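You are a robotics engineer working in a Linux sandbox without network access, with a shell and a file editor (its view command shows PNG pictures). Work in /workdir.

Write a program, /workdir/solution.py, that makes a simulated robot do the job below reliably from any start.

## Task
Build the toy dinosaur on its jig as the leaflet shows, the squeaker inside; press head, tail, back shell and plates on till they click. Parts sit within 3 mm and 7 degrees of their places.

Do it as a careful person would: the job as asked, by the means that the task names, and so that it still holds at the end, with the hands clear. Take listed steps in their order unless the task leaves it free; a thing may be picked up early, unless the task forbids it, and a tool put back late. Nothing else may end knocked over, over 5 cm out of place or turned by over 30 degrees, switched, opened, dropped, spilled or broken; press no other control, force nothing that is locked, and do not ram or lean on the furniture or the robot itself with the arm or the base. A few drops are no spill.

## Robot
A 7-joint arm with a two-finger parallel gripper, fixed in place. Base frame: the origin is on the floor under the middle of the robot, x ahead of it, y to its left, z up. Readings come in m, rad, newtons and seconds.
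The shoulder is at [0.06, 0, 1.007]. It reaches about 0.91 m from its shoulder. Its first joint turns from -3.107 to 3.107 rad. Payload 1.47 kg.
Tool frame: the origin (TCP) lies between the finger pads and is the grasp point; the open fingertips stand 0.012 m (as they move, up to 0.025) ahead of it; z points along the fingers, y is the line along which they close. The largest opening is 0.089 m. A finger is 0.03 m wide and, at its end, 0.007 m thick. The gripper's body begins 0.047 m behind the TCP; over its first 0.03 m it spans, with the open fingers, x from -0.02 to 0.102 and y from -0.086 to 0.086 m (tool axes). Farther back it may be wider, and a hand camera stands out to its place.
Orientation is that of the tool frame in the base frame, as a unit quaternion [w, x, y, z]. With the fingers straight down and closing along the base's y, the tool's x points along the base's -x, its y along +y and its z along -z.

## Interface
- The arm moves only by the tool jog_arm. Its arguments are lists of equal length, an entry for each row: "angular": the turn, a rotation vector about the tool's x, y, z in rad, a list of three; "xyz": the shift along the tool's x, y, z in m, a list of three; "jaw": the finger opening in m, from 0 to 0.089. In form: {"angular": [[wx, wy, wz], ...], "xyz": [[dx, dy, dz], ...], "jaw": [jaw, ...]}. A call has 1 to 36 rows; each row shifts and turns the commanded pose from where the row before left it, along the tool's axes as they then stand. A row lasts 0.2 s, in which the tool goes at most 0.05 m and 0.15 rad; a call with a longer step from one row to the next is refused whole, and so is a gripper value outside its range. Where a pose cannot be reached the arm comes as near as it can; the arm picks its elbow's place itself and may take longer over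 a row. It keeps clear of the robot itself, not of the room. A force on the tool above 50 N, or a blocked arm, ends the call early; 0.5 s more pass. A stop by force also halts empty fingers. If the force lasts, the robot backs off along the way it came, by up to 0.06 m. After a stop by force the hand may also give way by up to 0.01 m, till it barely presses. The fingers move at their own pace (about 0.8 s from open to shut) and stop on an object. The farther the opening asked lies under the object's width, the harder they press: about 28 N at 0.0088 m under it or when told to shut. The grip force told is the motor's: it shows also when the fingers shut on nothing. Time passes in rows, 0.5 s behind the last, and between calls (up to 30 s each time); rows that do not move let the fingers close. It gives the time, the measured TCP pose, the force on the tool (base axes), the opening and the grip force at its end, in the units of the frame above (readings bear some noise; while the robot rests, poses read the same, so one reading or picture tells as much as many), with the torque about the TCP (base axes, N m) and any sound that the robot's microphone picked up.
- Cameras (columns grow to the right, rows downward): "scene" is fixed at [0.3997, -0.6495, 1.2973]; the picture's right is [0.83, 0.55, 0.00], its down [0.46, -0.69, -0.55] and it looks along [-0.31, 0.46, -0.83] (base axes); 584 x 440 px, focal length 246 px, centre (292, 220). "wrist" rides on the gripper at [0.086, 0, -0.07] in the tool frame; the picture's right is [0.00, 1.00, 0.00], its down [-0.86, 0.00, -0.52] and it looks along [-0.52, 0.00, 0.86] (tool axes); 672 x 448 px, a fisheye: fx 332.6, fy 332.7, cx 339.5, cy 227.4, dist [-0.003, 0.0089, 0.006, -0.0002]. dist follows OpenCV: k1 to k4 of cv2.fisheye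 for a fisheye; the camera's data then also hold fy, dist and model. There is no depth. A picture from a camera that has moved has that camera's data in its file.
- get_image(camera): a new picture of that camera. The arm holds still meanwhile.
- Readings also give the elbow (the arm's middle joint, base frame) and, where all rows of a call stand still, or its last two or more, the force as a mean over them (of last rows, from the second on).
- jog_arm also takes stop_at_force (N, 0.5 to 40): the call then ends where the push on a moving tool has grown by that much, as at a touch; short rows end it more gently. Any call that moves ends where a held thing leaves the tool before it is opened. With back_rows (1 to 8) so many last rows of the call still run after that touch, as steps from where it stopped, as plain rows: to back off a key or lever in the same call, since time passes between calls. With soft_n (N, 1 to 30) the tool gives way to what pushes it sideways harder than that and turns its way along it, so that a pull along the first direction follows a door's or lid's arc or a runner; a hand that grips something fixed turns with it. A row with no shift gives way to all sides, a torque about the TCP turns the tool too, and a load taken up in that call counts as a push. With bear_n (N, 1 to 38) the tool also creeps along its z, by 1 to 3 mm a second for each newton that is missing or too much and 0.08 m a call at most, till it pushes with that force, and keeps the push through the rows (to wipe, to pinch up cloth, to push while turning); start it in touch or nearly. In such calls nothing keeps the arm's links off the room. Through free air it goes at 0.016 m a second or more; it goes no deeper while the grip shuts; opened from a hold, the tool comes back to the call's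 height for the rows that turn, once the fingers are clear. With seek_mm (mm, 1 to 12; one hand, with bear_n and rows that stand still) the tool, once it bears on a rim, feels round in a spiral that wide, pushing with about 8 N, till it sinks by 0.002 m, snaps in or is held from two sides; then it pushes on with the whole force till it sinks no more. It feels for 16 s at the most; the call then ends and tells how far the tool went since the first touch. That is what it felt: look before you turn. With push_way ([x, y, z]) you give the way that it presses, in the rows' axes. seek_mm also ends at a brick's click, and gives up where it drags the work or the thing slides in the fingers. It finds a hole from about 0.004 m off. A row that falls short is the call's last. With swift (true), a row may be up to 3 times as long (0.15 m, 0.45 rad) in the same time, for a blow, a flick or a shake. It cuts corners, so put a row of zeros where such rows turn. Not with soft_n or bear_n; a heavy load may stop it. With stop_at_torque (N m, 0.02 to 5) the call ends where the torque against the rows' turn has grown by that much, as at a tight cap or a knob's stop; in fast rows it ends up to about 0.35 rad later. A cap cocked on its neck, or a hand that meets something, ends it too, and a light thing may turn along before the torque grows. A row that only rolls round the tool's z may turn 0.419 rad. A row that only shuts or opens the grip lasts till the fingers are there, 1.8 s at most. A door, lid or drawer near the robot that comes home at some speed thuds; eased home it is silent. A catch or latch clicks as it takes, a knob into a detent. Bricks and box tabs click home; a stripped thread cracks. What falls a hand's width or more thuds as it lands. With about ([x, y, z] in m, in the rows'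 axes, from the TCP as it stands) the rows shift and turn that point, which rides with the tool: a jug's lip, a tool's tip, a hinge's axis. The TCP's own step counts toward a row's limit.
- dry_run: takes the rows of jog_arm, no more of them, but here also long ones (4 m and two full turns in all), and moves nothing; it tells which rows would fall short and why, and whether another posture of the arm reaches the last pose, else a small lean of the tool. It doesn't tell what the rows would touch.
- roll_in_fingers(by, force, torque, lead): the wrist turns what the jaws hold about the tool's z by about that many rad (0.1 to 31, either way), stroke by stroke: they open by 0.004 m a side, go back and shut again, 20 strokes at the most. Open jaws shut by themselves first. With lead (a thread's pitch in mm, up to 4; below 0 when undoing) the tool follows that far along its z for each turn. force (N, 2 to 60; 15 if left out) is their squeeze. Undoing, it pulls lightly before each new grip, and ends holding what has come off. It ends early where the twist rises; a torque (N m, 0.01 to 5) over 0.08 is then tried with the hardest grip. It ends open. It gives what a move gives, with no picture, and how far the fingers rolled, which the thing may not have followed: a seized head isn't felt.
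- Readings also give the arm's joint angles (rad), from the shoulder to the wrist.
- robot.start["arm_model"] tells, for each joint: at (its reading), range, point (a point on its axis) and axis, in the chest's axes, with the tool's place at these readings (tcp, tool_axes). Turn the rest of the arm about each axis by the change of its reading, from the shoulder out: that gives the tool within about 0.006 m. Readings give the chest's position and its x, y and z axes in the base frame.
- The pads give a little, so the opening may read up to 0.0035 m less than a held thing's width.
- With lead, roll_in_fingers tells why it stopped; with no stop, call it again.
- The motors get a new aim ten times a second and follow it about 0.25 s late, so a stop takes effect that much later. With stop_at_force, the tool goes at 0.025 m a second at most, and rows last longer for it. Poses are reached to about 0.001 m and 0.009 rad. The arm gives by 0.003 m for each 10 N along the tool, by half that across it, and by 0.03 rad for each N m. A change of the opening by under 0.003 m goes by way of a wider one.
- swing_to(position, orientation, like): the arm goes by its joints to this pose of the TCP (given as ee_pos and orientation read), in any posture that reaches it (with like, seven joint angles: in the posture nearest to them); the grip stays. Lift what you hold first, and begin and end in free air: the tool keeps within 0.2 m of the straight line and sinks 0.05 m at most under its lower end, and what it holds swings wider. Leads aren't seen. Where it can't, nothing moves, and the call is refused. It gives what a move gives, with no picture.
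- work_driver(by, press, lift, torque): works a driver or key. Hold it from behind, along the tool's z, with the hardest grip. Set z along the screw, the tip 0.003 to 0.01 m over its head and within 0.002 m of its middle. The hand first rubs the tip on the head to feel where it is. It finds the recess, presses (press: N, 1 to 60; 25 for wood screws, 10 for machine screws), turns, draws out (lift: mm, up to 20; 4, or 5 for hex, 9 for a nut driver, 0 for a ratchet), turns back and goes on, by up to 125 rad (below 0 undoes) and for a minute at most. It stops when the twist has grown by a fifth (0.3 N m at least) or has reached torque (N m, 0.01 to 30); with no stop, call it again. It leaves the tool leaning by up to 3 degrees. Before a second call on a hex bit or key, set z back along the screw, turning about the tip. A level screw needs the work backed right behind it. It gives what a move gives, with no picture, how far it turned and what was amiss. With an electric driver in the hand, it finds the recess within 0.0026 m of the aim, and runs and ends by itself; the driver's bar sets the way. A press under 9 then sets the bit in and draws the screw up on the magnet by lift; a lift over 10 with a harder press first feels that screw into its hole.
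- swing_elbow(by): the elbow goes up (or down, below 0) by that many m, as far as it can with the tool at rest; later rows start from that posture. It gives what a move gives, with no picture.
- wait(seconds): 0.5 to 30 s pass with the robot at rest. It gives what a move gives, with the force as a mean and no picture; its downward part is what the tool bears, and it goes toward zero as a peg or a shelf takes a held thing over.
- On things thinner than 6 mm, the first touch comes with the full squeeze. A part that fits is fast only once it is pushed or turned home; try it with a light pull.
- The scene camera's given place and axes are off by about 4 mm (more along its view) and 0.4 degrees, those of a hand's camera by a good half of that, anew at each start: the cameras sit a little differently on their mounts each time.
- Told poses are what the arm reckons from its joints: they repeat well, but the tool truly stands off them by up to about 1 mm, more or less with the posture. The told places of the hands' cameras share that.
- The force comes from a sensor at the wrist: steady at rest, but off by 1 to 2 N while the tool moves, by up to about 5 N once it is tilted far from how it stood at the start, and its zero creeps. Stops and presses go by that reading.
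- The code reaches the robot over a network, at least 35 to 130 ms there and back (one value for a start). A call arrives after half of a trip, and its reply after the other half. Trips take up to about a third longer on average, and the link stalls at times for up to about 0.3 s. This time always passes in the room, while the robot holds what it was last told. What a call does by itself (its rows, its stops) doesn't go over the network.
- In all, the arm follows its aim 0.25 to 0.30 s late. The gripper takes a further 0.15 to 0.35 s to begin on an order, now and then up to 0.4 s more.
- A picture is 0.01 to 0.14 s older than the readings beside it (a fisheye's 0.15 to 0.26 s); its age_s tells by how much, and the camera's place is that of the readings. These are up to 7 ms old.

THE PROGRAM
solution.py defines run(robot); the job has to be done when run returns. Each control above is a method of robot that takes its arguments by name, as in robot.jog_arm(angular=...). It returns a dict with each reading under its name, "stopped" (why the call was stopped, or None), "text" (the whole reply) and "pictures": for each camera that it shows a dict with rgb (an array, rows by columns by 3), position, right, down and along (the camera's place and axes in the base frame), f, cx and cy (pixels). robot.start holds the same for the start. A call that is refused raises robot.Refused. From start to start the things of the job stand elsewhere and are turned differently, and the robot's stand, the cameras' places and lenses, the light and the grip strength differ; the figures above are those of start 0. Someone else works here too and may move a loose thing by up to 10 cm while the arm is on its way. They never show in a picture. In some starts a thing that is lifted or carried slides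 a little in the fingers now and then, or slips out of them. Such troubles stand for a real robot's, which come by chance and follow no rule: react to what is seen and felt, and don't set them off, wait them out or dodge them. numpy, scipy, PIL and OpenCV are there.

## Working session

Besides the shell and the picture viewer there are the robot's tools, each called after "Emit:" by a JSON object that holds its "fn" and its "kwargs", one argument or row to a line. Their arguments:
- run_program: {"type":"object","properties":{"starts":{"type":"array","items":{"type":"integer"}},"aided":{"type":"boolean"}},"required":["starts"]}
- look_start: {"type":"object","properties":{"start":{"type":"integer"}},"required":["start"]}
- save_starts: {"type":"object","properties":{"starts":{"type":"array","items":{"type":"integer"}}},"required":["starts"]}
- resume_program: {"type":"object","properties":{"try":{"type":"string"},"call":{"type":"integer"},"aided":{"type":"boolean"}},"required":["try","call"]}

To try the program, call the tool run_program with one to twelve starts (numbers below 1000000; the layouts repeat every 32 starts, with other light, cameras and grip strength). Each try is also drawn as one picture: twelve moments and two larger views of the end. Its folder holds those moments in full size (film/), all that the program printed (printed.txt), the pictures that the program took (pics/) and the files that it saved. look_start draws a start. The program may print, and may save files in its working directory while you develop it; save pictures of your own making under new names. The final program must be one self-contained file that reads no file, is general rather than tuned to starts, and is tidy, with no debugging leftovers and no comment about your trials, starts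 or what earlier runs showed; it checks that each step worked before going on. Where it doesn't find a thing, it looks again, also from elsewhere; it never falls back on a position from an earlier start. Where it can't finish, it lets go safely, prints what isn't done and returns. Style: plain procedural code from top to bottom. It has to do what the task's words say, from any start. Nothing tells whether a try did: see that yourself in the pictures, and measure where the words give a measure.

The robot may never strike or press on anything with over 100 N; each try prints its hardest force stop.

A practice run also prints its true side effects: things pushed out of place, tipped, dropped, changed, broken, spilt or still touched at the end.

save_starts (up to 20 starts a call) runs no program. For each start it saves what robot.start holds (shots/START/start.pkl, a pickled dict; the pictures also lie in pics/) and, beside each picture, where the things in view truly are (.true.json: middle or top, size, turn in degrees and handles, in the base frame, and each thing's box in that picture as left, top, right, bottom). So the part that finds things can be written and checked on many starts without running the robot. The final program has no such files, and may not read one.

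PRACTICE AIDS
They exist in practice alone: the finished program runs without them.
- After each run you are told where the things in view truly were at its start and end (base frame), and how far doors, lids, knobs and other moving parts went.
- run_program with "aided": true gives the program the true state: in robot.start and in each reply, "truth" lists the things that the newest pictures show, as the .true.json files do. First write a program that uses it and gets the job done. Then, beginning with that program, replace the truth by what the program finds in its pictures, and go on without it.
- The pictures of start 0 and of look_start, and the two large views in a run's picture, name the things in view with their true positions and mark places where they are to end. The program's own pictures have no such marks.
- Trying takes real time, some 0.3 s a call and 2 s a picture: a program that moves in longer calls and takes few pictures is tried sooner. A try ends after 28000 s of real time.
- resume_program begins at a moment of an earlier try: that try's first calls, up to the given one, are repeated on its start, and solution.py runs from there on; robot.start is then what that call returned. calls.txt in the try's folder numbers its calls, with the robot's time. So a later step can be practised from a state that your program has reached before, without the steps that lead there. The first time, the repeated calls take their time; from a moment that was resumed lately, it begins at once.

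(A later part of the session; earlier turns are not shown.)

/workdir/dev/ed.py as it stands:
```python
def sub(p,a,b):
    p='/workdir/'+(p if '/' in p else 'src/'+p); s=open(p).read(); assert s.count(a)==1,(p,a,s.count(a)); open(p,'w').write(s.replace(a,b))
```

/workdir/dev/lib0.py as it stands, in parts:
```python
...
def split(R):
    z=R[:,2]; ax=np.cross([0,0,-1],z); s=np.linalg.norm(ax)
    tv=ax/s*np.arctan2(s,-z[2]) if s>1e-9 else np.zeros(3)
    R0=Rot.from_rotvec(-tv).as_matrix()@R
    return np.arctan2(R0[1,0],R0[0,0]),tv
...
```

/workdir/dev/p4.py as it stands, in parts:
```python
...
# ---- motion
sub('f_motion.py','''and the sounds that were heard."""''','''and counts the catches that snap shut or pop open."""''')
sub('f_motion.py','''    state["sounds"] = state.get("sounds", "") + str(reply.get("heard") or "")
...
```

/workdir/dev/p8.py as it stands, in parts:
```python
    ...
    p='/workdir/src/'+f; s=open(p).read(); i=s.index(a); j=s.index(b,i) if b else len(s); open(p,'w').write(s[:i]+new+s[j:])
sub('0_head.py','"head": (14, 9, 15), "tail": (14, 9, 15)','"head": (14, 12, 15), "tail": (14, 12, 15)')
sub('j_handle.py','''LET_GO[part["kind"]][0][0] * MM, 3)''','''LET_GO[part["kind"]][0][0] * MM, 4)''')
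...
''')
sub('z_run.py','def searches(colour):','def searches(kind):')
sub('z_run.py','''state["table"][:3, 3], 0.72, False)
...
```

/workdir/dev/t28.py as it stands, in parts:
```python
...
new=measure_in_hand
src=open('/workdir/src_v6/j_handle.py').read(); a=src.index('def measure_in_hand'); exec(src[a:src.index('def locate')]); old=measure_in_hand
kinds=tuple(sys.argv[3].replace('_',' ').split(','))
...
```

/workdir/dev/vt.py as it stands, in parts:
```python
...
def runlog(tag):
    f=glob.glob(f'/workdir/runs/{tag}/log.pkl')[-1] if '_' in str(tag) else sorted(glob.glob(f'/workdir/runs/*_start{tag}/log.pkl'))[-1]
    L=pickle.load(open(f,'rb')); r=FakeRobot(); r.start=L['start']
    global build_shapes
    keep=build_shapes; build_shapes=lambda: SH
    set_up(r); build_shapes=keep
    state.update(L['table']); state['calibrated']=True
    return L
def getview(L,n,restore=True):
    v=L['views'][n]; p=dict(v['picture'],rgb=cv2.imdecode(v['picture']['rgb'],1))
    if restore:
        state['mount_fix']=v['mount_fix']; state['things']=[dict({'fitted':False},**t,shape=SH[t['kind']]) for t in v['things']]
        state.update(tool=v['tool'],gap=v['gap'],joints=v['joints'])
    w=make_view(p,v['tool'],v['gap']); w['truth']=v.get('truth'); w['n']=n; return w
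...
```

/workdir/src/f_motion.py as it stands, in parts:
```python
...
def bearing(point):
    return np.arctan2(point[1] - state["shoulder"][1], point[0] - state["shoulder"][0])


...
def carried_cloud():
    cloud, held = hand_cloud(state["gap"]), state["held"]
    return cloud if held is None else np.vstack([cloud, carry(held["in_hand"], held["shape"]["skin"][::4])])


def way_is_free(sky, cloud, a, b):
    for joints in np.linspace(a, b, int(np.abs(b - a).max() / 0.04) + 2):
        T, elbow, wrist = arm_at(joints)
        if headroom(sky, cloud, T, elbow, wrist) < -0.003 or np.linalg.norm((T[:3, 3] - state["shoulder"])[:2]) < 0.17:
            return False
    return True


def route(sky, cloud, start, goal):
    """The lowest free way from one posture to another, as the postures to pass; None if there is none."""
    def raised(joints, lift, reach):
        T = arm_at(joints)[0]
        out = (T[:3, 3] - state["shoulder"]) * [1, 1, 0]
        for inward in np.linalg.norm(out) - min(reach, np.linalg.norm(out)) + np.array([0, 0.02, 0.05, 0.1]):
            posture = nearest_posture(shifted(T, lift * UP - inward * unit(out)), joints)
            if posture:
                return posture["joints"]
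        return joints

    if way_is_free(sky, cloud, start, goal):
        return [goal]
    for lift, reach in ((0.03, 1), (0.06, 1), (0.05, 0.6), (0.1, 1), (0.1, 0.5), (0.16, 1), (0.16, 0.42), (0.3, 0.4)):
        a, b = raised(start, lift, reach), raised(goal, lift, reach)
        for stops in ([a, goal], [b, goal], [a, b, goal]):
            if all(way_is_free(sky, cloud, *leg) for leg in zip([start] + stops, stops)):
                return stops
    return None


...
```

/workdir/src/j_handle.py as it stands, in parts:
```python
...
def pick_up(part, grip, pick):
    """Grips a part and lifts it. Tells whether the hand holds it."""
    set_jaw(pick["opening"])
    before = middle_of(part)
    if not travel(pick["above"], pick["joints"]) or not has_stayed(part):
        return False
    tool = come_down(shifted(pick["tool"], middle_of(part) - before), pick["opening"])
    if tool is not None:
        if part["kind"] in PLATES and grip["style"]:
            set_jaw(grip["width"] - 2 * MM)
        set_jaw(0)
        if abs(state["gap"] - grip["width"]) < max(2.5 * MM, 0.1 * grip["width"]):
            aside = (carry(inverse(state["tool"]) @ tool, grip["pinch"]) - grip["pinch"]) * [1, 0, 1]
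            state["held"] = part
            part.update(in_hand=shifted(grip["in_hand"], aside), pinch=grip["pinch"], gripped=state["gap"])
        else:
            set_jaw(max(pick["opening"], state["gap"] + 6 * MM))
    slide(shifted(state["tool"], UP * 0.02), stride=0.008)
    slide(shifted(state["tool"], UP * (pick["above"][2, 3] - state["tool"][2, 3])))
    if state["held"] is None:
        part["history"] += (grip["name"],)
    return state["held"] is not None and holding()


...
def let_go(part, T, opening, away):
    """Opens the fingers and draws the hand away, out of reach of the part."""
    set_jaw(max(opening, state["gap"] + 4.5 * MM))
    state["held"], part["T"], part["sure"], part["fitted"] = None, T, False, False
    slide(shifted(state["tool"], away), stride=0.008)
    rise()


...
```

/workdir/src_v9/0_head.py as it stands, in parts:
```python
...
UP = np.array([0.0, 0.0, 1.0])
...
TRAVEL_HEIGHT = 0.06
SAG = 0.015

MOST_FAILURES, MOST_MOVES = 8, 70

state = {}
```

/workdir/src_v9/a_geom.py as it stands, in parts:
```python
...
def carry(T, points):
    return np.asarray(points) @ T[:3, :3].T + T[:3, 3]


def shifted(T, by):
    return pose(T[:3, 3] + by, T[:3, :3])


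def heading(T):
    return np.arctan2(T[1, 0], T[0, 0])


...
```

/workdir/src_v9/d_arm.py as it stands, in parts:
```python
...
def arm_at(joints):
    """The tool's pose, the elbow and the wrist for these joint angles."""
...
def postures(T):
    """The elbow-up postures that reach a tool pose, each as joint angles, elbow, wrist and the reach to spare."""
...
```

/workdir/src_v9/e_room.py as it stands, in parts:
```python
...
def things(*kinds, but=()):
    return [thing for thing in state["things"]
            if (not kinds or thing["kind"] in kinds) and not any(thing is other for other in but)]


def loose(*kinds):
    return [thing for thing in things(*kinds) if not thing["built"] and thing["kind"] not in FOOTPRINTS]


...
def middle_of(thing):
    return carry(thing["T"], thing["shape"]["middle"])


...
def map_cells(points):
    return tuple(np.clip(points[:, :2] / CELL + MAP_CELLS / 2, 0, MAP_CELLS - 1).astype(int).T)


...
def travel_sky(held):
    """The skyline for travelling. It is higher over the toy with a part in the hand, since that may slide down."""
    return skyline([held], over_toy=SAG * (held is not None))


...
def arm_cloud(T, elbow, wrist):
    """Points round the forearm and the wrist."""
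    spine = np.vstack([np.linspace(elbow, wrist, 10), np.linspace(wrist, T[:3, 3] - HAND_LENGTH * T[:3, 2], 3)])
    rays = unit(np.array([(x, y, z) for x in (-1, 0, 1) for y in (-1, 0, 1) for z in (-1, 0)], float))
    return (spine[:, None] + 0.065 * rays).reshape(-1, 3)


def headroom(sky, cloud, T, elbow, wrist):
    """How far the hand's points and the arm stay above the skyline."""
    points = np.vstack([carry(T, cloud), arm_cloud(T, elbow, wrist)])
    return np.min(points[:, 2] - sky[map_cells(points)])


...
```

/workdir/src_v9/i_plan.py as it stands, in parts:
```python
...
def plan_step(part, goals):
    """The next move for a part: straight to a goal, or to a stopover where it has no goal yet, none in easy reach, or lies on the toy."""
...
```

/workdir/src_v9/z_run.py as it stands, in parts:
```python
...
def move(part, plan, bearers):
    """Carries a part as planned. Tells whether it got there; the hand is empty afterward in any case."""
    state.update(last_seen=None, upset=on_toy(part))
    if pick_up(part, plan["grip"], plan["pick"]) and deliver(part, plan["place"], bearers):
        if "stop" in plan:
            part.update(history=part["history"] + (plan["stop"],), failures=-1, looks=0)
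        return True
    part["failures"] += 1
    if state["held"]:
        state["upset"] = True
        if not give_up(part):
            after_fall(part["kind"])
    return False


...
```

```bash
cd /workdir && cat src/i_plan.py; sed -n 1,156p src/e_room.py
```

```text
# ---------------------------------------------------------------- choosing a grip that suits both ends of a move

def clears_own_part(shape, grip):
    """Whether a held part touches the hand with the pads alone."""
    distances = box_distances(carry(grip["in_hand"], shape["skin"][::2]), hand_boxes(grip["width"] + 3 * MM))
    return distances[0].min() > 0 and distances[1:].min() > 2 * MM


def waist(part, x, half):
    """The points of a part's surface (in its own frame) that lie within half of x along it, all in mm."""
    skin = part["shape"]["skin"] / MM
    return skin[np.abs(skin[:, 0] - x) < half]


def level_grips(part):
    """Grips as in GRIPS across a long part that has rolled over: level, or a little aslant where it is narrower that way."""
    rolls, found = roll_of(part["T"]) + np.linspace(-0.4, 0.4, 17), []
    for x in WAISTS.get(part["kind"], ()) if abs(rolls[8]) > 0.4 else ():
        points = waist(part, x, 6)
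        widths = np.ptp(points[:, 1:] @ [np.cos(rolls), -np.sin(rolls)], axis=0)
        for k in (8, widths.argmin()) if widths.min() < widths[8] - 3 else (8,):
            found.append((5 + max(0, widths[k] - widths.min() - 3), 0, -np.degrees(rolls[k]), x,
                          (points[:, 2].min() + points[:, 2].max()) / 2, widths[k], (9, 5, 3)))
    return found


def grips_for(part):
    """All ways to hold a part, the best first and those that missed it later. Each gives the part's pose in the tool's frame."""
    kind, found = part["kind"], []
    steepest = 120 if kind in PLATES and lean(part["T"]) > 1.75 else 90
    for cost, spin, roll, x, z, width, depths in GRIPS[kind] + level_grips(part):
        for flip in (0,) if kind in ROUND + TWO_WAY and not roll else (0, 180):
            for tilt in range(-steepest, steepest + 1, 15):
                axes = Rotation.from_euler("XZY", [roll, spin + flip, tilt], degrees=True).as_matrix() @ downward(0)
                name = (round(cost), x, flip, tilt)
                extra = 0.7 * (tilt / 45) ** 2 + 1.5 * part["history"].count(name)
                for rank, depth in enumerate(depths):
                    for side in (0, 3, -3, 5.5, -5.5, 8, -8, 10, -10, 12, -12):
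                        pinch = np.array([side * MM, 0, tip_reach(width * MM) - depth * MM])
                        off_centre = 1.5 * (side / 12) ** 2 + 0.8 * (side < 0 and kind in PLATES and not spin)
                        found.append({"in_hand": pose(pinch - axes.T @ [x * MM, 0, z * MM], axes.T), "width": width * MM, "pinch": pinch,
                                      "name": name, "style": cost, "cost": cost + extra + 0.5 * rank ** 2 + off_centre})
    return sorted(found, key=lambda grip: grip["cost"])


def alike_poses(kind, T):
    """The poses in which a part is the same as in this one."""
    if kind in ROUND and lean(T) > 0.05:
        T = pose(T[:3, 3], np.column_stack([np.cross(unit(np.cross(UP, T[:3, 2])), T[:3, 2]), unit(np.cross(UP, T[:3, 2])), T[:3, 2]]))
    count = 24 if kind in ROUND else 2 if kind in TWO_WAY else 1
    return [T @ flat_pose(0, 0, 0, 2 * np.pi * k / count) for k in range(count)]


def site(point, part, held):
    """What the hand and the arm have to keep clear of when they work on a part at a point."""
    return {"cloud": surroundings(point, [part]), "sky": travel_sky(part if held else None),
            "low_sky": skyline([part], least=0.015), "free": not held and not on_toy(part)}


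def stance(T, width, margins, least, where, load, dearest):
    """The best way for the arm to come straight down to a tool pose, with the widest opening that has room there."""
    slant = np.arccos(-T[2, 2].clip(-1, 1))
    options = sorted(postures(T), key=posture_cost) if slant < 1.6 and dearest > 0 and floor_room(T, width) > least else []
    if not options or 0.8 * slant ** 2 + posture_cost(options[0]) > dearest:
        return None
    shut, rooms = min(clearance(shifted(T, lift * UP), width, where["cloud"]) for lift in (0, 0.007, 0.014)), []
    for margin, cost in margins if shut > least else ():
        room = min(clearance(shifted(T, lift * UP), width + 2 * margin, where["cloud"]) for lift in (0, 0.012, 0.035))
        if room > least:
            rooms.append((cost + 3 * ramp(-min(room, shut), -least - 0.004, -least) ** 2, margin))
        if room > least + 0.004:
            break
    for posture in options if rooms else ():
        cost, margin = min(rooms)
        arm = arm_cloud(T, posture["elbow"], posture["wrist"])
        lift = 0.003 - headroom(where["sky"], np.vstack([hand_cloud(width + 2 * margin), load]), T, posture["elbow"], posture["wrist"])
        way_down = (clearance(shifted(T, high * UP), width + 2 * margin, where["cloud"]) for high in np.arange(0.045, lift, 0.012))
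        if lift < 0.18 and np.all(arm[:, 2] > where["low_sky"][map_cells(arm)]) and all(room > 2 * MM for room in way_down):
            above = nearest_posture(shifted(T, lift * UP), posture["joints"])
            if above and np.abs(above["joints"] - posture["joints"]).max() < 0.5 + 3 * lift:
                cost += 0.8 * slant ** 2 + max(posture_cost(posture), posture_cost(above)) + 5 * max(0, lift - 0.08)
                return {"tool": T, "above": shifted(T, lift * UP), "joints": above["joints"], "opening": width + 2 * margin, "cost": cost}
    return None


def swing_cost(a, b):
    """Larger for a long way between two postures, the more so where the forearm has to turn over."""
    return 0.05 * np.abs(b - a).max() + 1.5 * max(0, abs(b[4] - a[4]) - 1.3)


def best_stance(tools, joints, dearest, *details):
    best = None
    for T in sorted(tools, key=lambda T: abs(wrap(heading(T) - bearing(T[:3, 3])))):
        found = stance(T, *details, dearest)
        if found and found["cost"] + swing_cost(joints, found["joints"]) < dearest:
            best = dict(found, cost=found["cost"] + swing_cost(joints, found["joints"]))
            dearest = best["cost"] - 0.15
            if dearest < 0.05:
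                break
    return best


def plan_pick(part, grip, where, dearest):
    """The best stance for picking a part up. One that is free to turn also comes into line between pads that are askew."""
    margins, up, best = ((7 * MM, 0), (4.5 * MM, 0.5), (3 * MM, 1.5)), part["T"][2, :3], None
    askew = [(0, [(0, 0, 0)], margins)]
    if part["kind"] in PLATES and floor_under(part["T"][None, :3, 3])[0] < part["T"][2, 3] + 5 * MM:
        if lean(part["T"]) < 0.2 and grip["style"] == 0:
            askew += [(2.5, [(0, 0, 0.25), (0, 0, -0.25)], margins[:1]),
                      (5, [(roll, 0, yaw) for roll in (0.2, -0.2) for yaw in (0.25, -0.25)], margins[:1])]
        elif lean(part["T"]) > 1:
            askew += [(cost, [up * yaw, -up * yaw], margins[:1]) for cost, yaw in ((3, 0.2), (7, 0.4))]
    elif part["kind"] in WAISTS and where["free"]:
        askew += [(cost, [up * yaw, -up * yaw], ((margin * MM, 0),)) for cost, yaw, margin in ((6, 0.3, 10), (9, 0.55, 14.5))]
    pinch = pose(carry(inverse(grip["in_hand"]), grip["pinch"]))
    for cost, turns, margins in askew:
        tools = [part["T"] @ pinch @ pose(R=turn(by)) @ inverse(part["T"] @ pinch) @ T @ inverse(grip["in_hand"])
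                 for T in alike_poses(part["kind"], part["T"]) for by in turns]
        found = best_stance(tools, state["joints"], dearest - cost, grip["width"], margins, 0.8 * MM, where, np.zeros((0, 3)))
        if found:
            dearest = found["cost"] + cost
            best = dict(found, cost=dearest)
    return best


def plan_place(part, grip, goals, where, joints, dearest):
    """The best stance for setting a part that is held so at one of the goals."""
    load, best = carry(grip["in_hand"], part["shape"]["skin"][::4]), None
    in_socket = carry(goals[0], part["shape"]["skin"])[:, 2].min() > state["table_height"] + 5 * MM
    for high, cost in LET_GO.get(part["kind"], ((0, 0),)) if in_socket else LET_GO_ON_TABLE:
        tools = [shifted(T, UP * high * MM) @ inverse(grip["in_hand"]) for goal in goals for T in alike_poses(part["kind"], goal)]
        found = best_stance(tools, joints, dearest - cost, grip["width"], ((4 * MM, 0), (2 * MM, 0.3)), -0.3 * MM, where, load)
        if found:
            dearest = found["cost"] + cost
            best = dict(found, cost=dearest, goal=shifted(found["tool"] @ grip["in_hand"], -UP * high * MM))
    return best


def plan_move(part, goals, dearest, picks, styles=np.inf):
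    """The cheapest grip with which the part can be both picked up and set at one of the goals; None if there is none.

    picks keeps the stances for picking the part up from one call to the next.
    """
    source, target, best = site(middle_of(part), part, False), site(goals[0][:3, 3], part, True), None
    for number, grip in enumerate(grips_for(part)):
        left = dearest - grip["cost"]
        if left < 0.3:
            break
        if grip["style"] <= styles:
            if number not in picks:
                picks[number] = clears_own_part(part["shape"], grip) and plan_pick(part, grip, source, 14)
            pick = picks[number]
            place = pick and plan_place(part, grip, goals, target, pick["joints"], left - pick["cost"])
            if place:
                dearest = grip["cost"] + pick["cost"] + place["cost"]
                best = {"grip": grip, "pick": pick, "place": place, "cost": dearest}
    return best


def free_spots(part):
    """Three places on the table in easy reach, with room round them, to set a part down; the best first."""
    heights, grid = skyline([part], least=0.015) - state["table_height"], map_points(z=state["table_height"])
    room, elbow_room = (cv2.distanceTransform(free.astype(np.uint8), cv2.DIST_L2, 5) * CELL
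                        for free in ((heights < 0.016) & on_table(grid), heights < 0.15))
    out, spots = np.linalg.norm((grid - state["shoulder"])[..., :2], axis=2), []
    liking = (np.minimum(room - part["shape"]["radius"], 0.08) + 0.3 * np.minimum(elbow_room, 0.2) - 0.2 * np.abs(out - 0.48)
              - 0.6 * (np.abs(out - 0.52) - 0.1).clip(0) - 0.03 * np.linalg.norm(grid - middle_of(part), axis=2) - (room < 0.03))
    for _ in range(3):
        spots.append(grid.reshape(-1, 3)[liking.argmax()])
        liking[np.linalg.norm(grid - spots[-1], axis=2) < 0.14] = -9
    return spots


def set_down(part, R, spot):
    """The poses in which a part that is turned by R rests on a spot, facing all ways."""
    return [resting(part["shape"], turn(UP * yaw) @ R, spot, spot[2]) for yaw in np.radians(np.arange(0, 360, 30))]


def stopovers(part, spot):
    """Ways to put a part down so as to grip it anew: a name, what is then left to pay, the poses, and what bears it."""
    kind, shape, found = part["kind"], part["shape"], []
    for board in things("board") if kind in PLATES else ():
        for slot in (board["T"] @ pose(np.array([x, RAIL_Y, 8]) * MM) for fits, x, _ in RAIL_SLOTS if fits == kind):
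            if not any(np.linalg.norm((middle_of(other) - slot[:3, 3])[:2]) < 0.015 for other in things(*PLATES)):
                found.append(("slot", 4 + 100 * max(0, np.linalg.norm((slot[:3, 3] - state["shoulder"])[:2]) - 0.69), [slot], [board]))
    found.append(("upright", 14 if kind in PLATES else 3.5, set_down(part, np.eye(3), spot)[:1 if kind in ROUND else 12], []))
    lying = [("lying", 7 if kind in ROUND else 12, turn([0, -np.pi / 2, 0]) @ turn(UP * np.pi / 2))] if kind in ROUND + PLATES else []
    for name, left, R in lying + ([("edge", 6, turn([0, np.radians(-PLATE_EDGE), 0]))] if kind in PLATES else []):
        found.append((name, left, [resting(shape, turn(UP * (bearing(spot) + aside)) @ R, spot, spot[2]) for aside in (0, -0.6, 0.6)], []))
    if kind in SHELLS and abs(roll_of(part["T"])) > 0.4:
        for left, tipped in ((5, (0, 0.5, 0)), (7, (0, 0.9, 0)), (8, (0.5, 0, 0))):
            found.append(("tipped", left, set_down(part, turn(tipped), spot) + set_down(part, turn(np.negative(tipped)), spot), []))
    yaws = bearing(spot) - heading(part["T"]) + np.array([0, -0.5, 0.5, np.pi, np.pi - 0.5, np.pi + 0.5])
    return found + [("as it is", 16, [resting(shape, turn(UP * yaw) @ part["T"][:3, :3], spot, spot[2]) for yaw in yaws], [])]


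def touching(top, tilt, at):
    """The tool poses, facing all ways, in which the shut fingertips touch a place from above with this spot of theirs (mm)."""
    turns = [turn(UP * (heading(top) + yaw)) @ turn([0, -tilt, 0]) @ downward(0) for yaw in np.radians(np.arange(0, 360, 30))]
    return [pose(top[:3, 3] - R @ [at[0] * MM, at[1] * MM, tip_reach(0)], R) for R in turns]


def hindrances(part, where):
    """The surface points that a part could run into as it slides along its floor."""
    return cKDTree(where["cloud"][where["cloud"][:, 2] > skin_of(part)[:, 2].min() + 2.5 * MM, :3])


def stroke_stance(tools, stroke, least, where):
    """The stance for the first of these poses from which the shut fingertips are free to make a stroke."""
    for tool in tools:
        stances = [stance(T, 0, ((0, 0),), least, where, np.zeros((0, 3)), 4.5) for T in (tool, shifted(tool, stroke))]
        if all(stances):
            return dict(stances[0], stroke=stroke)
    return None


def plan_roll(part):
    """A stance and a level stroke with which the shut fingertips roll a head or a tail back toward its foot."""
    T, points = part["T"], carry(part["T"], waist(part, WAISTS[part["kind"]][0], 7) * MM)
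    top, where = np.append(points.mean(0)[:2], points[:, 2].max()), site(middle_of(part), part, False)
    across = unit(np.cross(UP, T[:3, 0]))
    for way in (way for way in (across, -across) if way @ T[:3, 2] < 0.35 and where["free"]):
        rolled = np.vstack([skin_of(part) + far * way for far in (0.01, 0.02)])
        if np.ptp(floor_under(rolled)) == 0 and hindrances(part, where).query(rolled)[0].min() > 3 * MM:
            turns = [(turn(way * tilt) @ downward(np.arctan2(way[1], way[0]) + yaw), tilt)
                     for tilt in (0, 0.35, -0.35) for yaw in (0, np.pi)]
            tools = [pose(top - 11 * MM * way - R[:, 2] * (tip_reach(0) + 7 * MM * abs(tilt)), R) for R, tilt in turns]
            found = stroke_stance(tools, STROKE * way, 2 * MM, where)
            if found:
                return found
    return None


def plan_drag(part):
    """A stance and a level stroke with which the shut fingertips draw a part into easy reach or away from what hems it in."""
    def room(by):
        too_far = max(0, np.linalg.norm((middle + by - state["shoulder"])[:2]) - 0.62)
        return others.query(skin[::4] + by)[0].clip(0, 0.05).mean() + 0.5 * min(tall.query((middle + by)[:2])[0], 0.09) - 0.7 * too_far

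    skin, middle, where = skin_of(part), middle_of(part), site(middle_of(part), part, False)
    others, crest, floor = hindrances(part, where), skin[skin[:, 2] > skin[:, 2].max() - 1.5 * MM], floor_under(middle[None])[0]
    tall, strokes = cKDTree(where["cloud"][where["cloud"][:, 2] > floor + 0.035, :2]), []
    for stroke in (turn(UP * yaw)[:, 0] * STROKE * share for yaw in np.radians(np.arange(0, 360, 30)) for share in (1, 0.6, 1.5)):
        stays = floor_under(middle[None] + 1.2 * stroke)[0] == floor and np.linalg.norm(stroke) < 1.2 * STROKE
        free = others.query(np.vstack([skin + share * stroke for share in (0.3, 0.65, 1)]))[0].min() > MM
        if free and room(stroke) > room(0) + 3 * MM and (stays or floor_under(skin + stroke).max() < floor):
            strokes.append((stays, room(stroke), stroke))
    for *_, stroke in sorted(strokes, key=lambda found: found[:2], reverse=True) if skin[:, 2].min() < floor + 3 * MM else ():
        for top in (crest.mean(0), (crest.mean(0) + 2 * crest[np.argmax(crest @ stroke)]) / 3):
            found = stroke_stance([tool for tilt, side in TOUCHES for tool in touching(pose(top), tilt, (side, 0))], stroke, MM, where)
            if found:
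                return found
    return None


def plan_step(part, goals):
    """The next move for a part: straight to a goal, or to a stopover where it has no goal yet, none in easy reach, or lies on the toy."""
    picks = {}
    best = None if on_toy(part) or not goals else plan_move(part, goals, 16, picks, styles=3)
    for rank, spot in enumerate(free_spots(part)):
        for name, left, poses, bearers in stopovers(part, spot) if not best or best["cost"] > (18 if rank else 4.5) else ():
            left += 8 * part["history"].count(name) + rank + 30 * (name == "as it is" and np.linalg.norm(spot - middle_of(part)) < 0.07)
            move = plan_move(part, poses, (best["cost"] if best else 45) - left, picks)
            if move:
                best = dict(move, cost=move["cost"] + left, bearers=bearers, stop=name)
    return best


def plan_for(part, goals):
    """What to do next with a part: roll it back, carry it, or first draw it out where it is hard to get at."""
    may_stroke = part["history"][-3:] != ("stroke",) * 3
    roll = may_stroke and part["kind"] in ON_POSTS and abs(roll_of(part["T"])) > 0.8 and plan_roll(part)
    if roll:
        return roll
    step = plan_step(part, goals)
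    hard = not step or step["grip"]["cost"] + step["pick"]["cost"] > 9 and (part["failures"] > 0 or over_jig(middle_of(part)))
    return (may_stroke or not step) and hard and plan_drag(part) or step


def plan_press(part):
    """A stance for pressing on a part's top with the shut fingertips."""
    top, where = part["T"] @ pose(UP * SOCKETS[part["kind"]][2] * MM), site(middle_of(part), part, False)
    for dearest, least in ((2.5, 0), (4, -MM), (12, -MM)):
        for tilt, side in TOUCHES[:7]:
            tools = touching(top, tilt, (side, 3 * (part["kind"] in PLATES)))
            found = best_stance(tools, state["joints"], dearest, 0, ((0, 0),), least, where, np.zeros((0, 3)))
            if found:
                return found
    return None


# ---------------------------------------------------------------- the room: what is where, and what is free

def new_thing(kind, T, quality=1.0):
    return {"kind": kind, "shape": state["shapes"][kind], "T": T, "quality": quality, "built": False, "sure": False,
            "likeness": {kind: quality}, "fitted": False, "looks": 0, "failures": 0, "history": ()}


def things(*kinds, but=()):
    return [thing for thing in state["things"]
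            if (not kinds or thing["kind"] in kinds) and not any(thing is other for other in but)]


def loose(*kinds):
    return [thing for thing in things(*kinds) if not thing["built"] and thing["kind"] not in FOOTPRINTS]


def toy():
    """The jig and all that is built on it."""
    return [thing for thing in things() if thing["built"] or thing["kind"] == "jig"]


def built():
    return [thing for thing in things() if thing["built"]]


def skin_of(thing):
    return carry(thing["T"], thing["shape"]["skin"])


def on_toy(part):
    """Whether a loose part touches one that is built in, or lies over the jig's rings."""
    rings = carry(things("jig")[0]["T"], [(x * MM, y * MM, 20 * MM) for x, y in LEG_SPOTS])
    skin = cKDTree(skin_of(part))
    return skin.query(rings)[0].min() < 16 * MM or any(skin.query(skin_of(thing))[0].min() < 3 * MM for thing in built())


def quality_of(thing):
    return thing["quality"]


def members(group):
    return [(thing["shape"], thing["T"]) for thing in group]


def middle_of(thing):
    return carry(thing["T"], thing["shape"]["middle"])


def floor_under(points):
    """The height of the flat top (table, jig, tray or board) under each point."""
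    heights = np.full(len(points), state["table_height"])
    for thing in things(*FLAT_TOPS):
        local = carry(inverse(thing["T"]), points) / MM
        for a, b, y, top in FLAT_TOPS[thing["kind"]]:
            inside = (np.abs(local[:, 0]) < a) & (np.abs(local[:, 1] - y) < b)
            heights[inside] = np.maximum(heights[inside], thing["T"][2, 3] + top * MM)
    return heights


def over_jig(points):
    a, b = FLAT_TOPS["jig"][0][:2]
    return np.all(np.abs(carry(inverse(things("jig")[0]["T"]), points)[..., :2]) < np.array([a, b]) * MM, -1)


def beyond_table(points):
    """How far each point lies past the table's far edge or its sides, where walls may stand."""
    local = carry(inverse(state["table"]), points)
    return np.maximum(local[:, 0] - state["table_size"][0], np.abs(local[:, 1]) - state["table_size"][1])


def map_points(cell=CELL, count=MAP_CELLS, middle=(0, 0), z=0.0):
    steps = (np.arange(count) - count / 2 + 0.5) * cell
    x, y = np.meshgrid(steps + middle[0], steps + middle[1], indexing="ij")
    return np.dstack([x, y, np.full_like(x, z)])


def map_cells(points):
    return tuple(np.clip(points[:, :2] / CELL + MAP_CELLS / 2, 0, MAP_CELLS - 1).astype(int).T)


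def height_map(group):
    heights = np.zeros((MAP_CELLS, MAP_CELLS), np.float32)
    for points in map(skin_of, group):
        np.maximum.at(heights, map_cells(points), points[:, 2].astype(np.float32))
    return heights


def skyline(but=(), least=TRAVEL_HEIGHT, over_toy=0.0):
    """A map of the heights that the arm has to stay above."""
    heights = np.max([state["walls"], height_map(things(but=but)), height_map(built()) + over_toy], 0)
    heights = heights.clip(state["table_height"] + least - 0.015)
    return cv2.dilate(heights, cv2.getStructuringElement(cv2.MORPH_ELLIPSE, (7, 7))) + 0.015


def travel_sky(held):
    """The skyline for travelling. It is higher over the toy with a part in the hand, since that may slide down."""
    return skyline([held], over_toy=SAG * (held is not None))


def hand_cloud(gap):
    """Points all over the hand, in the tool frame."""
    steps = [[np.linspace(a, b, int((b - a) / 0.025) + 2) for a, b in zip(low, high)] for low, high in hand_boxes(gap)]
    points = np.vstack([np.stack(np.meshgrid(*along), -1).reshape(-1, 3) for along in steps])
    return np.vstack([points, points * [1, -1, 1]])


def arm_cloud(T, elbow, wrist):
    """Points round the forearm and the wrist."""
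    spine = np.vstack([np.linspace(elbow, wrist, 10), np.linspace(wrist, T[:3, 3] - HAND_LENGTH * T[:3, 2], 3)])
    rays = unit(np.array([(x, y, z) for x in (-1, 0, 1) for y in (-1, 0, 1) for z in (-1, 0)], float))
    return (spine[:, None] + 0.065 * rays).reshape(-1, 3)


def headroom(sky, cloud, T, elbow, wrist):
    """How far the hand's points and the arm stay above the skyline."""
    points = np.vstack([carry(T, cloud), arm_cloud(T, elbow, wrist)])
    return np.min(points[:, 2] - sky[map_cells(points)])


def surroundings(point, but=()):
    """The surface points of all things near a point, each with the extra distance to keep from it."""
    clouds = [np.zeros((0, 4))]
    for thing in things(but=but):
        if thing["quality"] > 0.45 and np.linalg.norm(middle_of(thing) - point) < thing["shape"]["radius"] + 0.35:
            points, extra = skin_of(thing), KEEP_OFF.get(thing["kind"], 0) * (thing["built"] or thing["kind"] in FOOTPRINTS)
            clouds.append(np.column_stack([points, np.full(len(points), extra * MM)]))
    cloud = np.vstack(clouds)
    low = (cloud[:, 2] < point[2] - 0.06) | ((cloud[:, 2] < point[2]) & (np.linalg.norm(cloud[:, :3] - point, axis=1) > 0.2))
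    return cloud[~low]


def box_distances(points, boxes):
    """Signed distances (boxes by points) of tool-frame points from the hand's boxes and their mirror images."""
    points = np.column_stack([points[:, 0], np.abs(points[:, 1]), points[:, 2]]).astype(np.float32)
    outside = np.maximum(boxes[:, :1].astype(np.float32) - points, points - boxes[:, 1:].astype(np.float32))
    return np.linalg.norm(np.maximum(outside, 0), axis=2) + np.minimum(outside.max(2), 0)


def floor_room(T, gap):
    """How far the hand stays above the flat tops; the parts behind the fingers count as larger."""
    corners = hand_boxes(gap)[:, np.array(list(np.ndindex(2, 2, 2))), [0, 1, 2]].reshape(-1, 3)
    corners = carry(T, np.vstack([corners, corners * [1, -1, 1]]))
    return np.min((corners[:, 2] - floor_under(corners)).reshape(2, -1, 8) - FLOOR_SLACK[:, None])


def clearance(T, gap, cloud):
    """The least distance between the hand and its surroundings."""
    boxes, least, local = hand_boxes(gap), floor_room(T, gap), carry(inverse(T), cloud[:, :3])
    for group in (slice(0, 3), slice(3, None)):
        low, high = boxes[group, 0].min(0) - 0.015, boxes[group, 1].max(0) + 0.015
        near = np.all((local < high) & (local > [low[0], -high[1], low[2]]), 1)
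        if near.any():
            least = min(least, np.min(box_distances(local[near], boxes[group]) - HAND_SLACK[group, None] - cloud[near, 3]))
    return least
```

```bash
cd /workdir && cat dev/t38.py; cat dev/vt.py | head -40; sed -n 646,660p runs/050_start530/calls.txt
```

```text
exec(open('/workdir/dev/t8.py').read().split("if __name__")[0])
for tag in ('042_start448','043_start468','044_start475','044_start480'):
    L=runlog(tag); v=getview(L,56); part=[t for t in loose('head') if 'in_hand' in t][0]; b=things('belly')[0]
    scr=[(part['shape'],state['tool']@part['in_hand'])]; j=locate(things('jig'),[v],scr); p=middle_of(b)
    print(tag,contour(b['shape'],b['T'],v,scr)['length'],None if j is None else ((carry(j,p)-p)*1000).round(1))
import numpy as np, cv2, pickle, glob, sys, time
from scipy.spatial.transform import Rotation
from scipy import ndimage
from scipy.optimize import least_squares
np.set_printoptions(precision=4,suppress=True,linewidth=200)
for f in sorted(glob.glob('/workdir/src/*.py')): exec(compile(open(f).read(),f,'exec'))
state.update(mount_fix=np.eye(4),mat=None,calibrated=False)
SH=build_shapes()
def loadview(f):
    r=pickle.load(open(f,'rb')); return make_view(r['pictures']['wrist'],pose(*r['pose']) if 'pose' in r else np.eye(4),r.get('gap',0.089))
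def overlay(view,items,z=4,pad=12,box=None,match=None):
    lines=[contour(s,T,view,[o for o in items if o[1] is not T],spacing=2.0) for s,T in items]
    uv=np.vstack([l['uv'] for l in lines])
    if box is None:
        c=(uv.min(0)+uv.max(0))/2; h=(uv.max(0)-uv.min(0))/2+pad
    else: c=(uv.min(0)+uv.max(0))/2 if len(uv) else np.array([336,224]); h=np.array(box)/2
    lo=np.round(c-h); W,H=(2*h*z).astype(int)
    M=np.float32([[z,0,-lo[0]*z],[0,z,-lo[1]*z]])
    im=cv2.warpAffine(view['rgb'],M,(W,H),flags=cv2.INTER_CUBIC)
    for l in lines:
        for p,o in zip((l['uv']-lo)*z,l['outline']): cv2.circle(im,(int(round(p[0])),int(round(p[1]))),1,(255,255,0) if o else (255,0,255),-1)
    return im[::-1,::-1]
def mont(ims,cols,out='/workdir/pics/a.png'):
    H=max(i.shape[0] for i in ims);W=max(i.shape[1] for i in ims)
    ims=[np.pad(i,((0,H-i.shape[0]),(0,W-i.shape[1]),(0,0))) for i in ims]
    while len(ims)%cols: ims.append(np.zeros_like(ims[0]))
    cv2.imwrite(out,np.vstack([np.hstack(ims[i:i+cols]) for i in range(0,len(ims),cols)])[:,:,::-1])
KIND={'figure jig':'jig','cream belly shell':'belly','dinosaur leg':'leg','black squeaker':'squeaker','dinosaur head':'head','dinosaur tail':'tail','teal back shell':'back','small red back plate':'small plate','medium red back plate':'medium plate','large red back plate':'large plate','white parts board':'board','tray of dinosaur shells':'tray','dinosaur leaflet':'leaflet'}
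class FakeRobot: pass
def loadlog(f,tags=None):
    L=pickle.load(open(f,'rb')); r=FakeRobot(); r.start=L['start']
    global build_shapes
    keep=build_shapes; build_shapes=lambda: SH
    set_up(r); build_shapes=keep
    if state.get('mat') is None: state['mat']=mat_colour(L['start']['pictures']['wrist']['rgb'])
    views=[]
    for v in L['views']:
        if tags is None or v['tag'] in tags:
            w=make_view(v['picture'],v['tool'],v['gap']); w['tag']=v['tag']; views.append(w)
    return L,views
646 1001.4 s jog_arm
647 1002.8 s jog_arm
648 1003.8 s jog_arm
649 1005.1 s jog_arm
650 1006.2 s jog_arm
651 1007.4 s jog_arm
652 1008.5 s jog_arm
653 1009.8 s wait
654 1009.9 s get_image
655 1011.3 s swing_to
656 1012.4 s wait
657 1012.5 s get_image
658 1013.7 s jog_arm
659 1016.7 s jog_arm
660 1018.9 s jog_arm
```

```bash
cd /workdir && head -20 dev/t8.py; cat > dev/t40.py <<'EOF'
exec(open('/workdir/dev/t8.py').read().split("if __name__")[0])
np.set_printoptions(precision=2,suppress=True,linewidth=200)
L=runlog('050_start530'); v=getview(L,124); 
part=[t for t in loose('medium plate') if 'in_hand' in t and np.linalg.norm(middle_of(t)[:2]-[.317,-.422])<0.05][0]
state['held']=part; state['joints']=L['views'][124]['joints']
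print('joints',state['joints'],'tool',state['tool'][:3,3], 'axes z',state['tool'][:3,2],'x',state['tool'][:3,0])
print('table',state['table'][:3,3],heading(state['table']),state['table_size'])
sky,cloud=travel_sky(part),carried_cloud()
T,e,w=arm_at(state['joints']); print('headroom',headroom(sky,cloud,T,e,w),'elbow',e,'wrist',w)
for lift in (0.03,0.06,0.1,0.16,0.3):
    ps=postures(shifted(T,UP*lift)); print(lift,[(p['joints'].round(2),round(headroom(sky,cloud,shifted(T,UP*lift),p['elbow'],p['wrist']),3)) for p in ps])
# the plan
getview(L,122); state['held']=None; state['joints']=L['views'][122]['joints']
part=min(loose('medium plate'),key=lambda t:np.linalg.norm(middle_of(t)[:2]-[.317,-.422]))
back=things('back')[0]
p=plan_step(part,[back['T']@pl['offset'] for pl in state['places'] if pl['kind']=='medium plate'][:1])
print(p.get('stop'),p['pick']['joints'],p['place']['joints'],p['place']['above'][:3,3])
getview(L,124); part=[t for t in loose('medium plate') if 'in_hand' in t and np.linalg.norm(middle_of(t)[:2]-[.317,-.422])<0.05][0]
state['held']=part; a=L['views'][124]['joints']; b=p['place']['joints']
for j in np.linspace(a,b,12):
    T,e,w=arm_at(j); pts=np.vstack([carry(T,cloud),arm_cloud(T,e,w)]); h=pts[:,2]-sky[map_cells(pts)]; k=h.argmin()
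    print(j,round(h.min(),3),pts[k],'r',np.linalg.norm((T[:3,3]-state['shoulder'])[:2]).round(2),T[:3,3])
EOF
OMP_NUM_THREADS=1 timeout 300 python3 dev/t40.py
```

```text
exec(open('/workdir/dev/vt.py').read())
def desc(p):
    if not p: return 'NONE'
    g=p['grip']; tl=lambda T:np.degrees(np.arccos(-T[2,2].clip(-1,1)))
    return f"{p.get('stop','')} c{p['cost']:.1f}(p{p['pick']['cost']:.1f} q{p['place']['cost']:.1f}) y{g['style']} s{g['pinch'][0]*1000:.0f} d{(tip_reach(g['width'])-g['pinch'][2])*1000:.0f} t{tl(p['pick']['tool']):.0f}/{tl(p['place']['tool']):.0f} m{(p['pick']['opening']-g['width'])*500:.0f}"
def restore(tag,ns):
    L=runlog(tag); V=[getview(L,n) for n in ns]
    for t in things(): t.setdefault('history',t.get('stops',()))
    for t in built():
        p=min((p for p in state['places'] if p['kind']==t['kind'] and not p['part']),key=lambda p:0 if t['kind'] not in PLATES+('leg',) else np.linalg.norm((things(p['on'])[0]['T']@p['offset'])[:3,3]-t['T'][:3,3])); p['part']=t
    return L,V
def truths(v,near,r=0.15): return [(KIND[x['name']],(np.array(x['centre'])*1000).round().tolist(),x['tilt']) for x in v['truth'] if np.linalg.norm(x['centre']-near)<r and KIND[x['name']] not in FOOTPRINTS]
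if __name__=='__main__':
    L,V=restore('022_start8',[127,128]); t0=time.time(); seen=find_parts(V,np.array([.728,.345,.745]),0.07,True); print([brief(t) for t in seen],time.time()-t0)
    part=seen[-1]; print(desc(plan_step(part,[goal_of([p for p in state['places'] if not p['part']][0])])),time.time()-t0)
    L,V=restore('022_start5',[56,57]); t0=time.time(); print([brief(t) for t in find_parts(V,np.array([.464,.283,.75]),0.07,True)],time.time()-t0)
    import re
    l=[x for x in open('/workdir/runs/022_start29/trace.txt') if 'head' in x or 'inspect teal' in x]
    print(''.join(x[:130]+'\n' for x in l[4:12]))
joints [-1.52  0.61 -0.03  2.42 -1.2  -1.02  0.13] tool [ 0.3  -0.42  0.83] axes z [ 0.8  -0.34 -0.5 ] x [ 0.46 -0.2   0.87]
table [0.62 0.06 0.74] -2.4492935982947064e-16 [0.42 0.6 ]
headroom 0.0021521728511234572 elbow [ 0.07 -0.21  1.22] wrist [ 0.07 -0.32  0.89]
0.03 [(array([-1.28,  0.09,  0.  ,  2.52,  1.91,  0.78, -2.56]), np.float64(0.032)), (array([-1.56,  0.51,  0.  ,  2.44, -1.26, -0.98,  0.22]), np.float64(0.032))]
0.06 [(array([-1.27,  0.  ,  0.  ,  2.53,  1.83,  0.75, -2.45]), np.float64(0.062)), (array([-1.56,  0.41,  0.  ,  2.43, -1.34, -0.95,  0.33]), np.float64(0.062))]
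0.1 [(array([-1.27, -0.11,  0.  ,  2.54,  1.73,  0.72, -2.3 ]), np.float64(0.102)), (array([-1.57,  0.3 ,  0.  ,  2.41, -1.44, -0.93,  0.51]), np.float64(0.102))]
0.16 [(array([-1.26, -0.25,  0.  ,  2.52,  1.55,  0.71, -2.06]), np.float64(0.162)), (array([-1.57,  0.16,  0.  ,  2.32, -1.62, -0.92,  0.79]), np.float64(0.162))]
0.3 [(array([-1.29, -0.44,  0.  ,  2.35,  1.17,  0.81, -1.56]), np.float64(0.302)), (array([-1.55, -0.  ,  0.  ,  1.97, -1.96, -1.01,  1.41]), np.float64(0.302))]
slot [-1.55  0.6   0.    2.43 -1.2  -1.    0.12] [-0.47  0.67  0.    1.47 -0.23  1.48 -0.4 ] [ 0.49 -0.28  0.84]
[-1.52  0.61 -0.03  2.42 -1.2  -1.02  0.13] 0.002 [ 0.32 -0.41  0.8 ] r 0.48 [ 0.3  -0.42  0.83]
[-1.42  0.61 -0.03  2.34 -1.11 -0.79  0.08] -0.035 [ 0.34 -0.45  0.77] r 0.52 [ 0.32 -0.45  0.79]
[-1.33  0.62 -0.02  2.25 -1.02 -0.56  0.03] -0.062 [ 0.35 -0.48  0.74] r 0.55 [ 0.34 -0.47  0.77]
[-1.23  0.62 -0.02  2.16 -0.93 -0.34 -0.02] -2.275 [ 0.36 -0.52  0.74] r 0.58 [ 0.35 -0.5   0.76]
[-1.14  0.63 -0.02  2.08 -0.85 -0.11 -0.06] -2.304 [ 0.38 -0.52  0.71] r 0.6 [ 0.37 -0.51  0.75]
[-1.04  0.63 -0.02  1.99 -0.76  0.12 -0.11] -2.305 [ 0.39 -0.53  0.71] r 0.61 [ 0.39 -0.51  0.75]
[-0.95  0.64 -0.01  1.9  -0.67  0.35 -0.16] -2.298 [ 0.4  -0.52  0.72] r 0.61 [ 0.4  -0.51  0.75]
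[-0.85  0.65 -0.01  1.82 -0.58  0.57 -0.21] -2.218 [ 0.43 -0.52  0.8 ] r 0.61 [ 0.42 -0.48  0.76]
[-0.76  0.65 -0.01  1.73 -0.49  0.8  -0.25] -0.064 [ 0.43 -0.46  0.74] r 0.59 [ 0.44 -0.45  0.77]
[-0.66  0.66 -0.01  1.64 -0.41  1.03 -0.3 ] -0.047 [ 0.45 -0.41  0.75] r 0.57 [ 0.46 -0.4   0.79]
[-0.57  0.66 -0.    1.56 -0.32  1.25 -0.35] -0.025 [ 0.46 -0.35  0.78] r 0.54 [ 0.48 -0.35  0.81]
[-0.47  0.67  0.    1.47 -0.23  1.48 -0.4 ] 0.003 [ 0.47 -0.28  0.8 ] r 0.51 [ 0.49 -0.28  0.84]
```

```bash
cd /workdir && python3 - <<'EOF'
import sys; sys.path.insert(0,'dev')
from ed import sub
sub('f_motion.py','''    if way_is_free(sky, cloud, start, goal):
        return [goal]
    for lift, reach in ((0.03, 1), (0.06, 1), (0.05, 0.6), (0.1, 1), (0.1, 0.5), (0.16, 1), (0.16, 0.42), (0.3, 0.4)):
        a, b = raised(start, lift, reach), raised(goal, lift, reach)
        for stops in ([a, goal], [b, goal], [a, b, goal]):
            if all(way_is_free(sky, cloud, *leg) for leg in zip([start] + stops, stops)):
                return stops
    return None
''','''    def ways():
        yield [goal]
        ends = [(raised(start, lift, reach), raised(goal, lift, reach)) for lift, reach in DETOURS]
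        for a, b in ends:
            yield from ([a, goal], [b, goal], [a, b, goal])
        # Beside a wall there may be no room to turn the hand over: the arm first faces the table's middle for that.
        for a, b in ends:
            for aside in (0, -0.5, 0.5):
                facing = bearing(state["table"][:3, 3]) + aside
                yield [a, np.append(facing, a[1:]), np.append(facing, b[1:]), b, goal]

    return next((stops for stops in ways() if all(way_is_free(sky, cloud, *leg) for leg in zip([start] + stops, stops))), None)
''')
sub('0_head.py','''SAG = 0.015
''','''SAG = 0.015
# Detours, the least first: how far the hand is raised at the ends of a way, and its greatest reach there.
DETOURS = ((0.03, 1), (0.06, 1), (0.05, 0.6), (0.1, 1), (0.1, 0.5), (0.16, 1), (0.16, 0.42), (0.3, 0.4))
''')
sub('j_handle.py','''    if state["held"] is None:
        part["history"] += (grip["name"],)
''','')
sub('j_handle.py','''    state["held"], part["T"], part["sure"], part["fitted"] = None, T, False, False
''','''    state["held"] = None
    part.update(T=T, sure=False, fitted=False, looks=0)
''')
sub('z_run.py','''failures=-1, looks=0)
        return True
    part["failures"] += 1
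''','''failures=-1)
        return True
    part.update(history=part["history"] + (plan["grip"]["name"],), failures=part["failures"] + 1)
''')
EOF
cat >> dev/t40.py <<'EOF'
t0=time.time(); r=route(sky,cloud,a,b); print('deliver route',time.time()-t0)
for s in r or []:
    T,e,w=arm_at(s); print(s,T[:3,3],T[:3,2],round(headroom(sky,cloud,T,e,w),3),[q['joints'].round(2) for q in postures(T)][:3])
for n in (104,106):
    getview(L,n); state['held']=None; a=L['views'][n]['joints']; state['gap']=0.033
    sky,cloud=travel_sky(None),carried_cloud(); r=route(sky,cloud,a,p['pick']['joints']); print('pick route',a,r)
EOF
OMP_NUM_THREADS=1 timeout 300 python3 dev/t40.py | tail -22; grep -n "history" src/*.py | cut -c1-170; grep -n '"looks"\|looks=' src/*.py | cut -c1-170
```

```text
0.3 [(array([-1.29, -0.44,  0.  ,  2.35,  1.17,  0.81, -1.56]), np.float64(0.302)), (array([-1.55, -0.  ,  0.  ,  1.97, -1.96, -1.01,  1.41]), np.float64(0.302))]
slot [-1.55  0.6   0.    2.43 -1.2  -1.    0.12] [-0.47  0.67  0.    1.47 -0.23  1.48 -0.4 ] [ 0.49 -0.28  0.84]
[-1.52  0.61 -0.03  2.42 -1.2  -1.02  0.13] 0.002 [ 0.32 -0.41  0.8 ] r 0.48 [ 0.3  -0.42  0.83]
[-1.42  0.61 -0.03  2.34 -1.11 -0.79  0.08] -0.035 [ 0.34 -0.45  0.77] r 0.52 [ 0.32 -0.45  0.79]
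[-1.33  0.62 -0.02  2.25 -1.02 -0.56  0.03] -0.062 [ 0.35 -0.48  0.74] r 0.55 [ 0.34 -0.47  0.77]
[-1.23  0.62 -0.02  2.16 -0.93 -0.34 -0.02] -2.275 [ 0.36 -0.52  0.74] r 0.58 [ 0.35 -0.5   0.76]
[-1.14  0.63 -0.02  2.08 -0.85 -0.11 -0.06] -2.304 [ 0.38 -0.52  0.71] r 0.6 [ 0.37 -0.51  0.75]
[-1.04  0.63 -0.02  1.99 -0.76  0.12 -0.11] -2.305 [ 0.39 -0.53  0.71] r 0.61 [ 0.39 -0.51  0.75]
[-0.95  0.64 -0.01  1.9  -0.67  0.35 -0.16] -2.298 [ 0.4  -0.52  0.72] r 0.61 [ 0.4  -0.51  0.75]
[-0.85  0.65 -0.01  1.82 -0.58  0.57 -0.21] -2.218 [ 0.43 -0.52  0.8 ] r 0.61 [ 0.42 -0.48  0.76]
[-0.76  0.65 -0.01  1.73 -0.49  0.8  -0.25] -0.064 [ 0.43 -0.46  0.74] r 0.59 [ 0.44 -0.45  0.77]
[-0.66  0.66 -0.01  1.64 -0.41  1.03 -0.3 ] -0.047 [ 0.45 -0.41  0.75] r 0.57 [ 0.46 -0.4   0.79]
[-0.57  0.66 -0.    1.56 -0.32  1.25 -0.35] -0.025 [ 0.46 -0.35  0.78] r 0.54 [ 0.48 -0.35  0.81]
[-0.47  0.67  0.    1.47 -0.23  1.48 -0.4 ] 0.003 [ 0.47 -0.28  0.8 ] r 0.51 [ 0.49 -0.28  0.84]
deliver route 0.20061373710632324
[-1.57  0.3   0.    2.41 -1.44 -0.93  0.51] [ 0.3  -0.42  0.93] [ 0.79 -0.35 -0.5 ] 0.102 [array([-1.27, -0.11,  0.  ,  2.54,  1.73,  0.72, -2.3 ]), array([-1.57,  0.3 ,  0.  ,  2.41, -1.44, -0.93,  0.51])]
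[-0.4   0.3   0.    2.41 -1.44 -0.93  0.51] [0.54 0.06 0.93] [ 0.63  0.6  -0.5 ] 0.03 [array([-0.09, -0.11,  0.  ,  2.54,  1.73,  0.72, -2.3 ]), array([-0.4 ,  0.3 ,  0.  ,  2.41, -1.44, -0.93,  0.51])]
[-0.4   0.58  0.    1.33 -0.23  1.71 -0.44] [ 0.51 -0.25  0.94] [-0.5  -0.03 -0.87] 0.103 [array([-0.4 ,  0.58,  0.  ,  1.32, -0.23,  1.71, -0.44])]
[-0.46  0.58  0.    1.33 -0.23  1.71 -0.44] [ 0.49 -0.28  0.94] [-0.5  -0.   -0.87] 0.103 [array([-0.46,  0.58,  0.  ,  1.32, -0.23,  1.71, -0.44])]
[-0.47  0.67  0.    1.47 -0.23  1.48 -0.4 ] [ 0.49 -0.28  0.84] [-0.5  -0.   -0.87] 0.003 [array([-0.47,  0.67,  0.  ,  1.47, -0.23,  1.48, -0.4 ])]
pick route [-1.01  0.22  0.02  2.14 -0.01  0.78 -1.96] [array([-0.99,  0.12,  0.  ,  2.08, -0.  ,  0.94, -1.97]), array([ 0.1 ,  0.12,  0.  ,  2.08, -0.  ,  0.94, -1.97]), array([ 0.1 ,  0.41,  0.  ,  2.43, -1.34, -0.95,  0.34]), array([-1.56,  0.41,  0.  ,  2.43, -1.34, -0.95,  0.34]), array([-1.55,  0.6 ,  0.  ,  2.43, -1.2 , -1.  ,  0.12])]
pick route [-0.98  0.28 -0.03  2.05  0.01  0.81 -0.49] [array([-1.01,  0.19,  0.  ,  1.98,  0.  ,  0.97, -0.49]), array([ 0.1 ,  0.19,  0.  ,  1.98,  0.  ,  0.97, -0.49]), array([ 0.1 ,  0.41,  0.  ,  2.43, -1.34, -0.95,  0.34]), array([-1.56,  0.41,  0.  ,  2.43, -1.34, -0.95,  0.34]), array([-1.55,  0.6 ,  0.  ,  2.43, -1.2 , -1.  ,  0.12])]
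src/e_room.py:7:            "likeness": {kind: quality}, "fitted": False, "looks": 0, "failures": 0, "history": ()}
src/h_parts.py:238:                part.update({key: thing[key] for key in ("looks", "history", "failures")})
src/i_plan.py:38:                extra = 0.7 * (tilt / 45) ** 2 + 1.5 * part["history"].count(name)
src/i_plan.py:264:            left += 8 * part["history"].count(name) + rank + 30 * (name == "as it is" and np.linalg.norm(spot - middle_of(part)) < 0.07)
src/i_plan.py:273:    may_stroke = part["history"][-3:] != ("stroke",) * 3
src/j_handle.py:242:    part.update(sure=False, fitted=False, looks=0, failures=0, history=part["history"] + ("stroke",))
src/z_run.py:213:            part.update(history=part["history"] + (plan["stop"],), failures=-1)
src/z_run.py:215:    part.update(history=part["history"] + (plan["grip"]["name"],), failures=part["failures"] + 1)
src/e_room.py:7:            "likeness": {kind: quality}, "fitted": False, "looks": 0, "failures": 0, "history": ()}
src/h_parts.py:238:                part.update({key: thing[key] for key in ("looks", "history", "failures")})
src/h_parts.py:262:        part["looks"] += 1
src/j_handle.py:187:    part.update(T=T, sure=False, fitted=False, looks=0)
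src/j_handle.py:242:    part.update(sure=False, fitted=False, looks=0, failures=0, history=part["history"] + ("stroke",))
src/z_run.py:57:            + (0.2 if thing["sure"] else -0.1 * thing["looks"]) - 0.25 * thing["failures"])
src/z_run.py:68:        likely = [thing for thing in loose(*PARTS_BY_COLOUR[colour]) if not thing["sure"] and thing["looks"] == 0
src/z_run.py:69:                  or thing["kind"] == kind and (thing["looks"] < 2 or thing["fitted"] and thing["quality"] > least)]
src/z_run.py:77:        if part is state["last_seen"] and part["kind"] == kind and (part["sure"] or part["looks"] > 1):
src/z_run.py:83:            part["looks"] += 1
src/z_run.py:162:    part.update(built=False, sure=False, fitted=False, looks=0)
```

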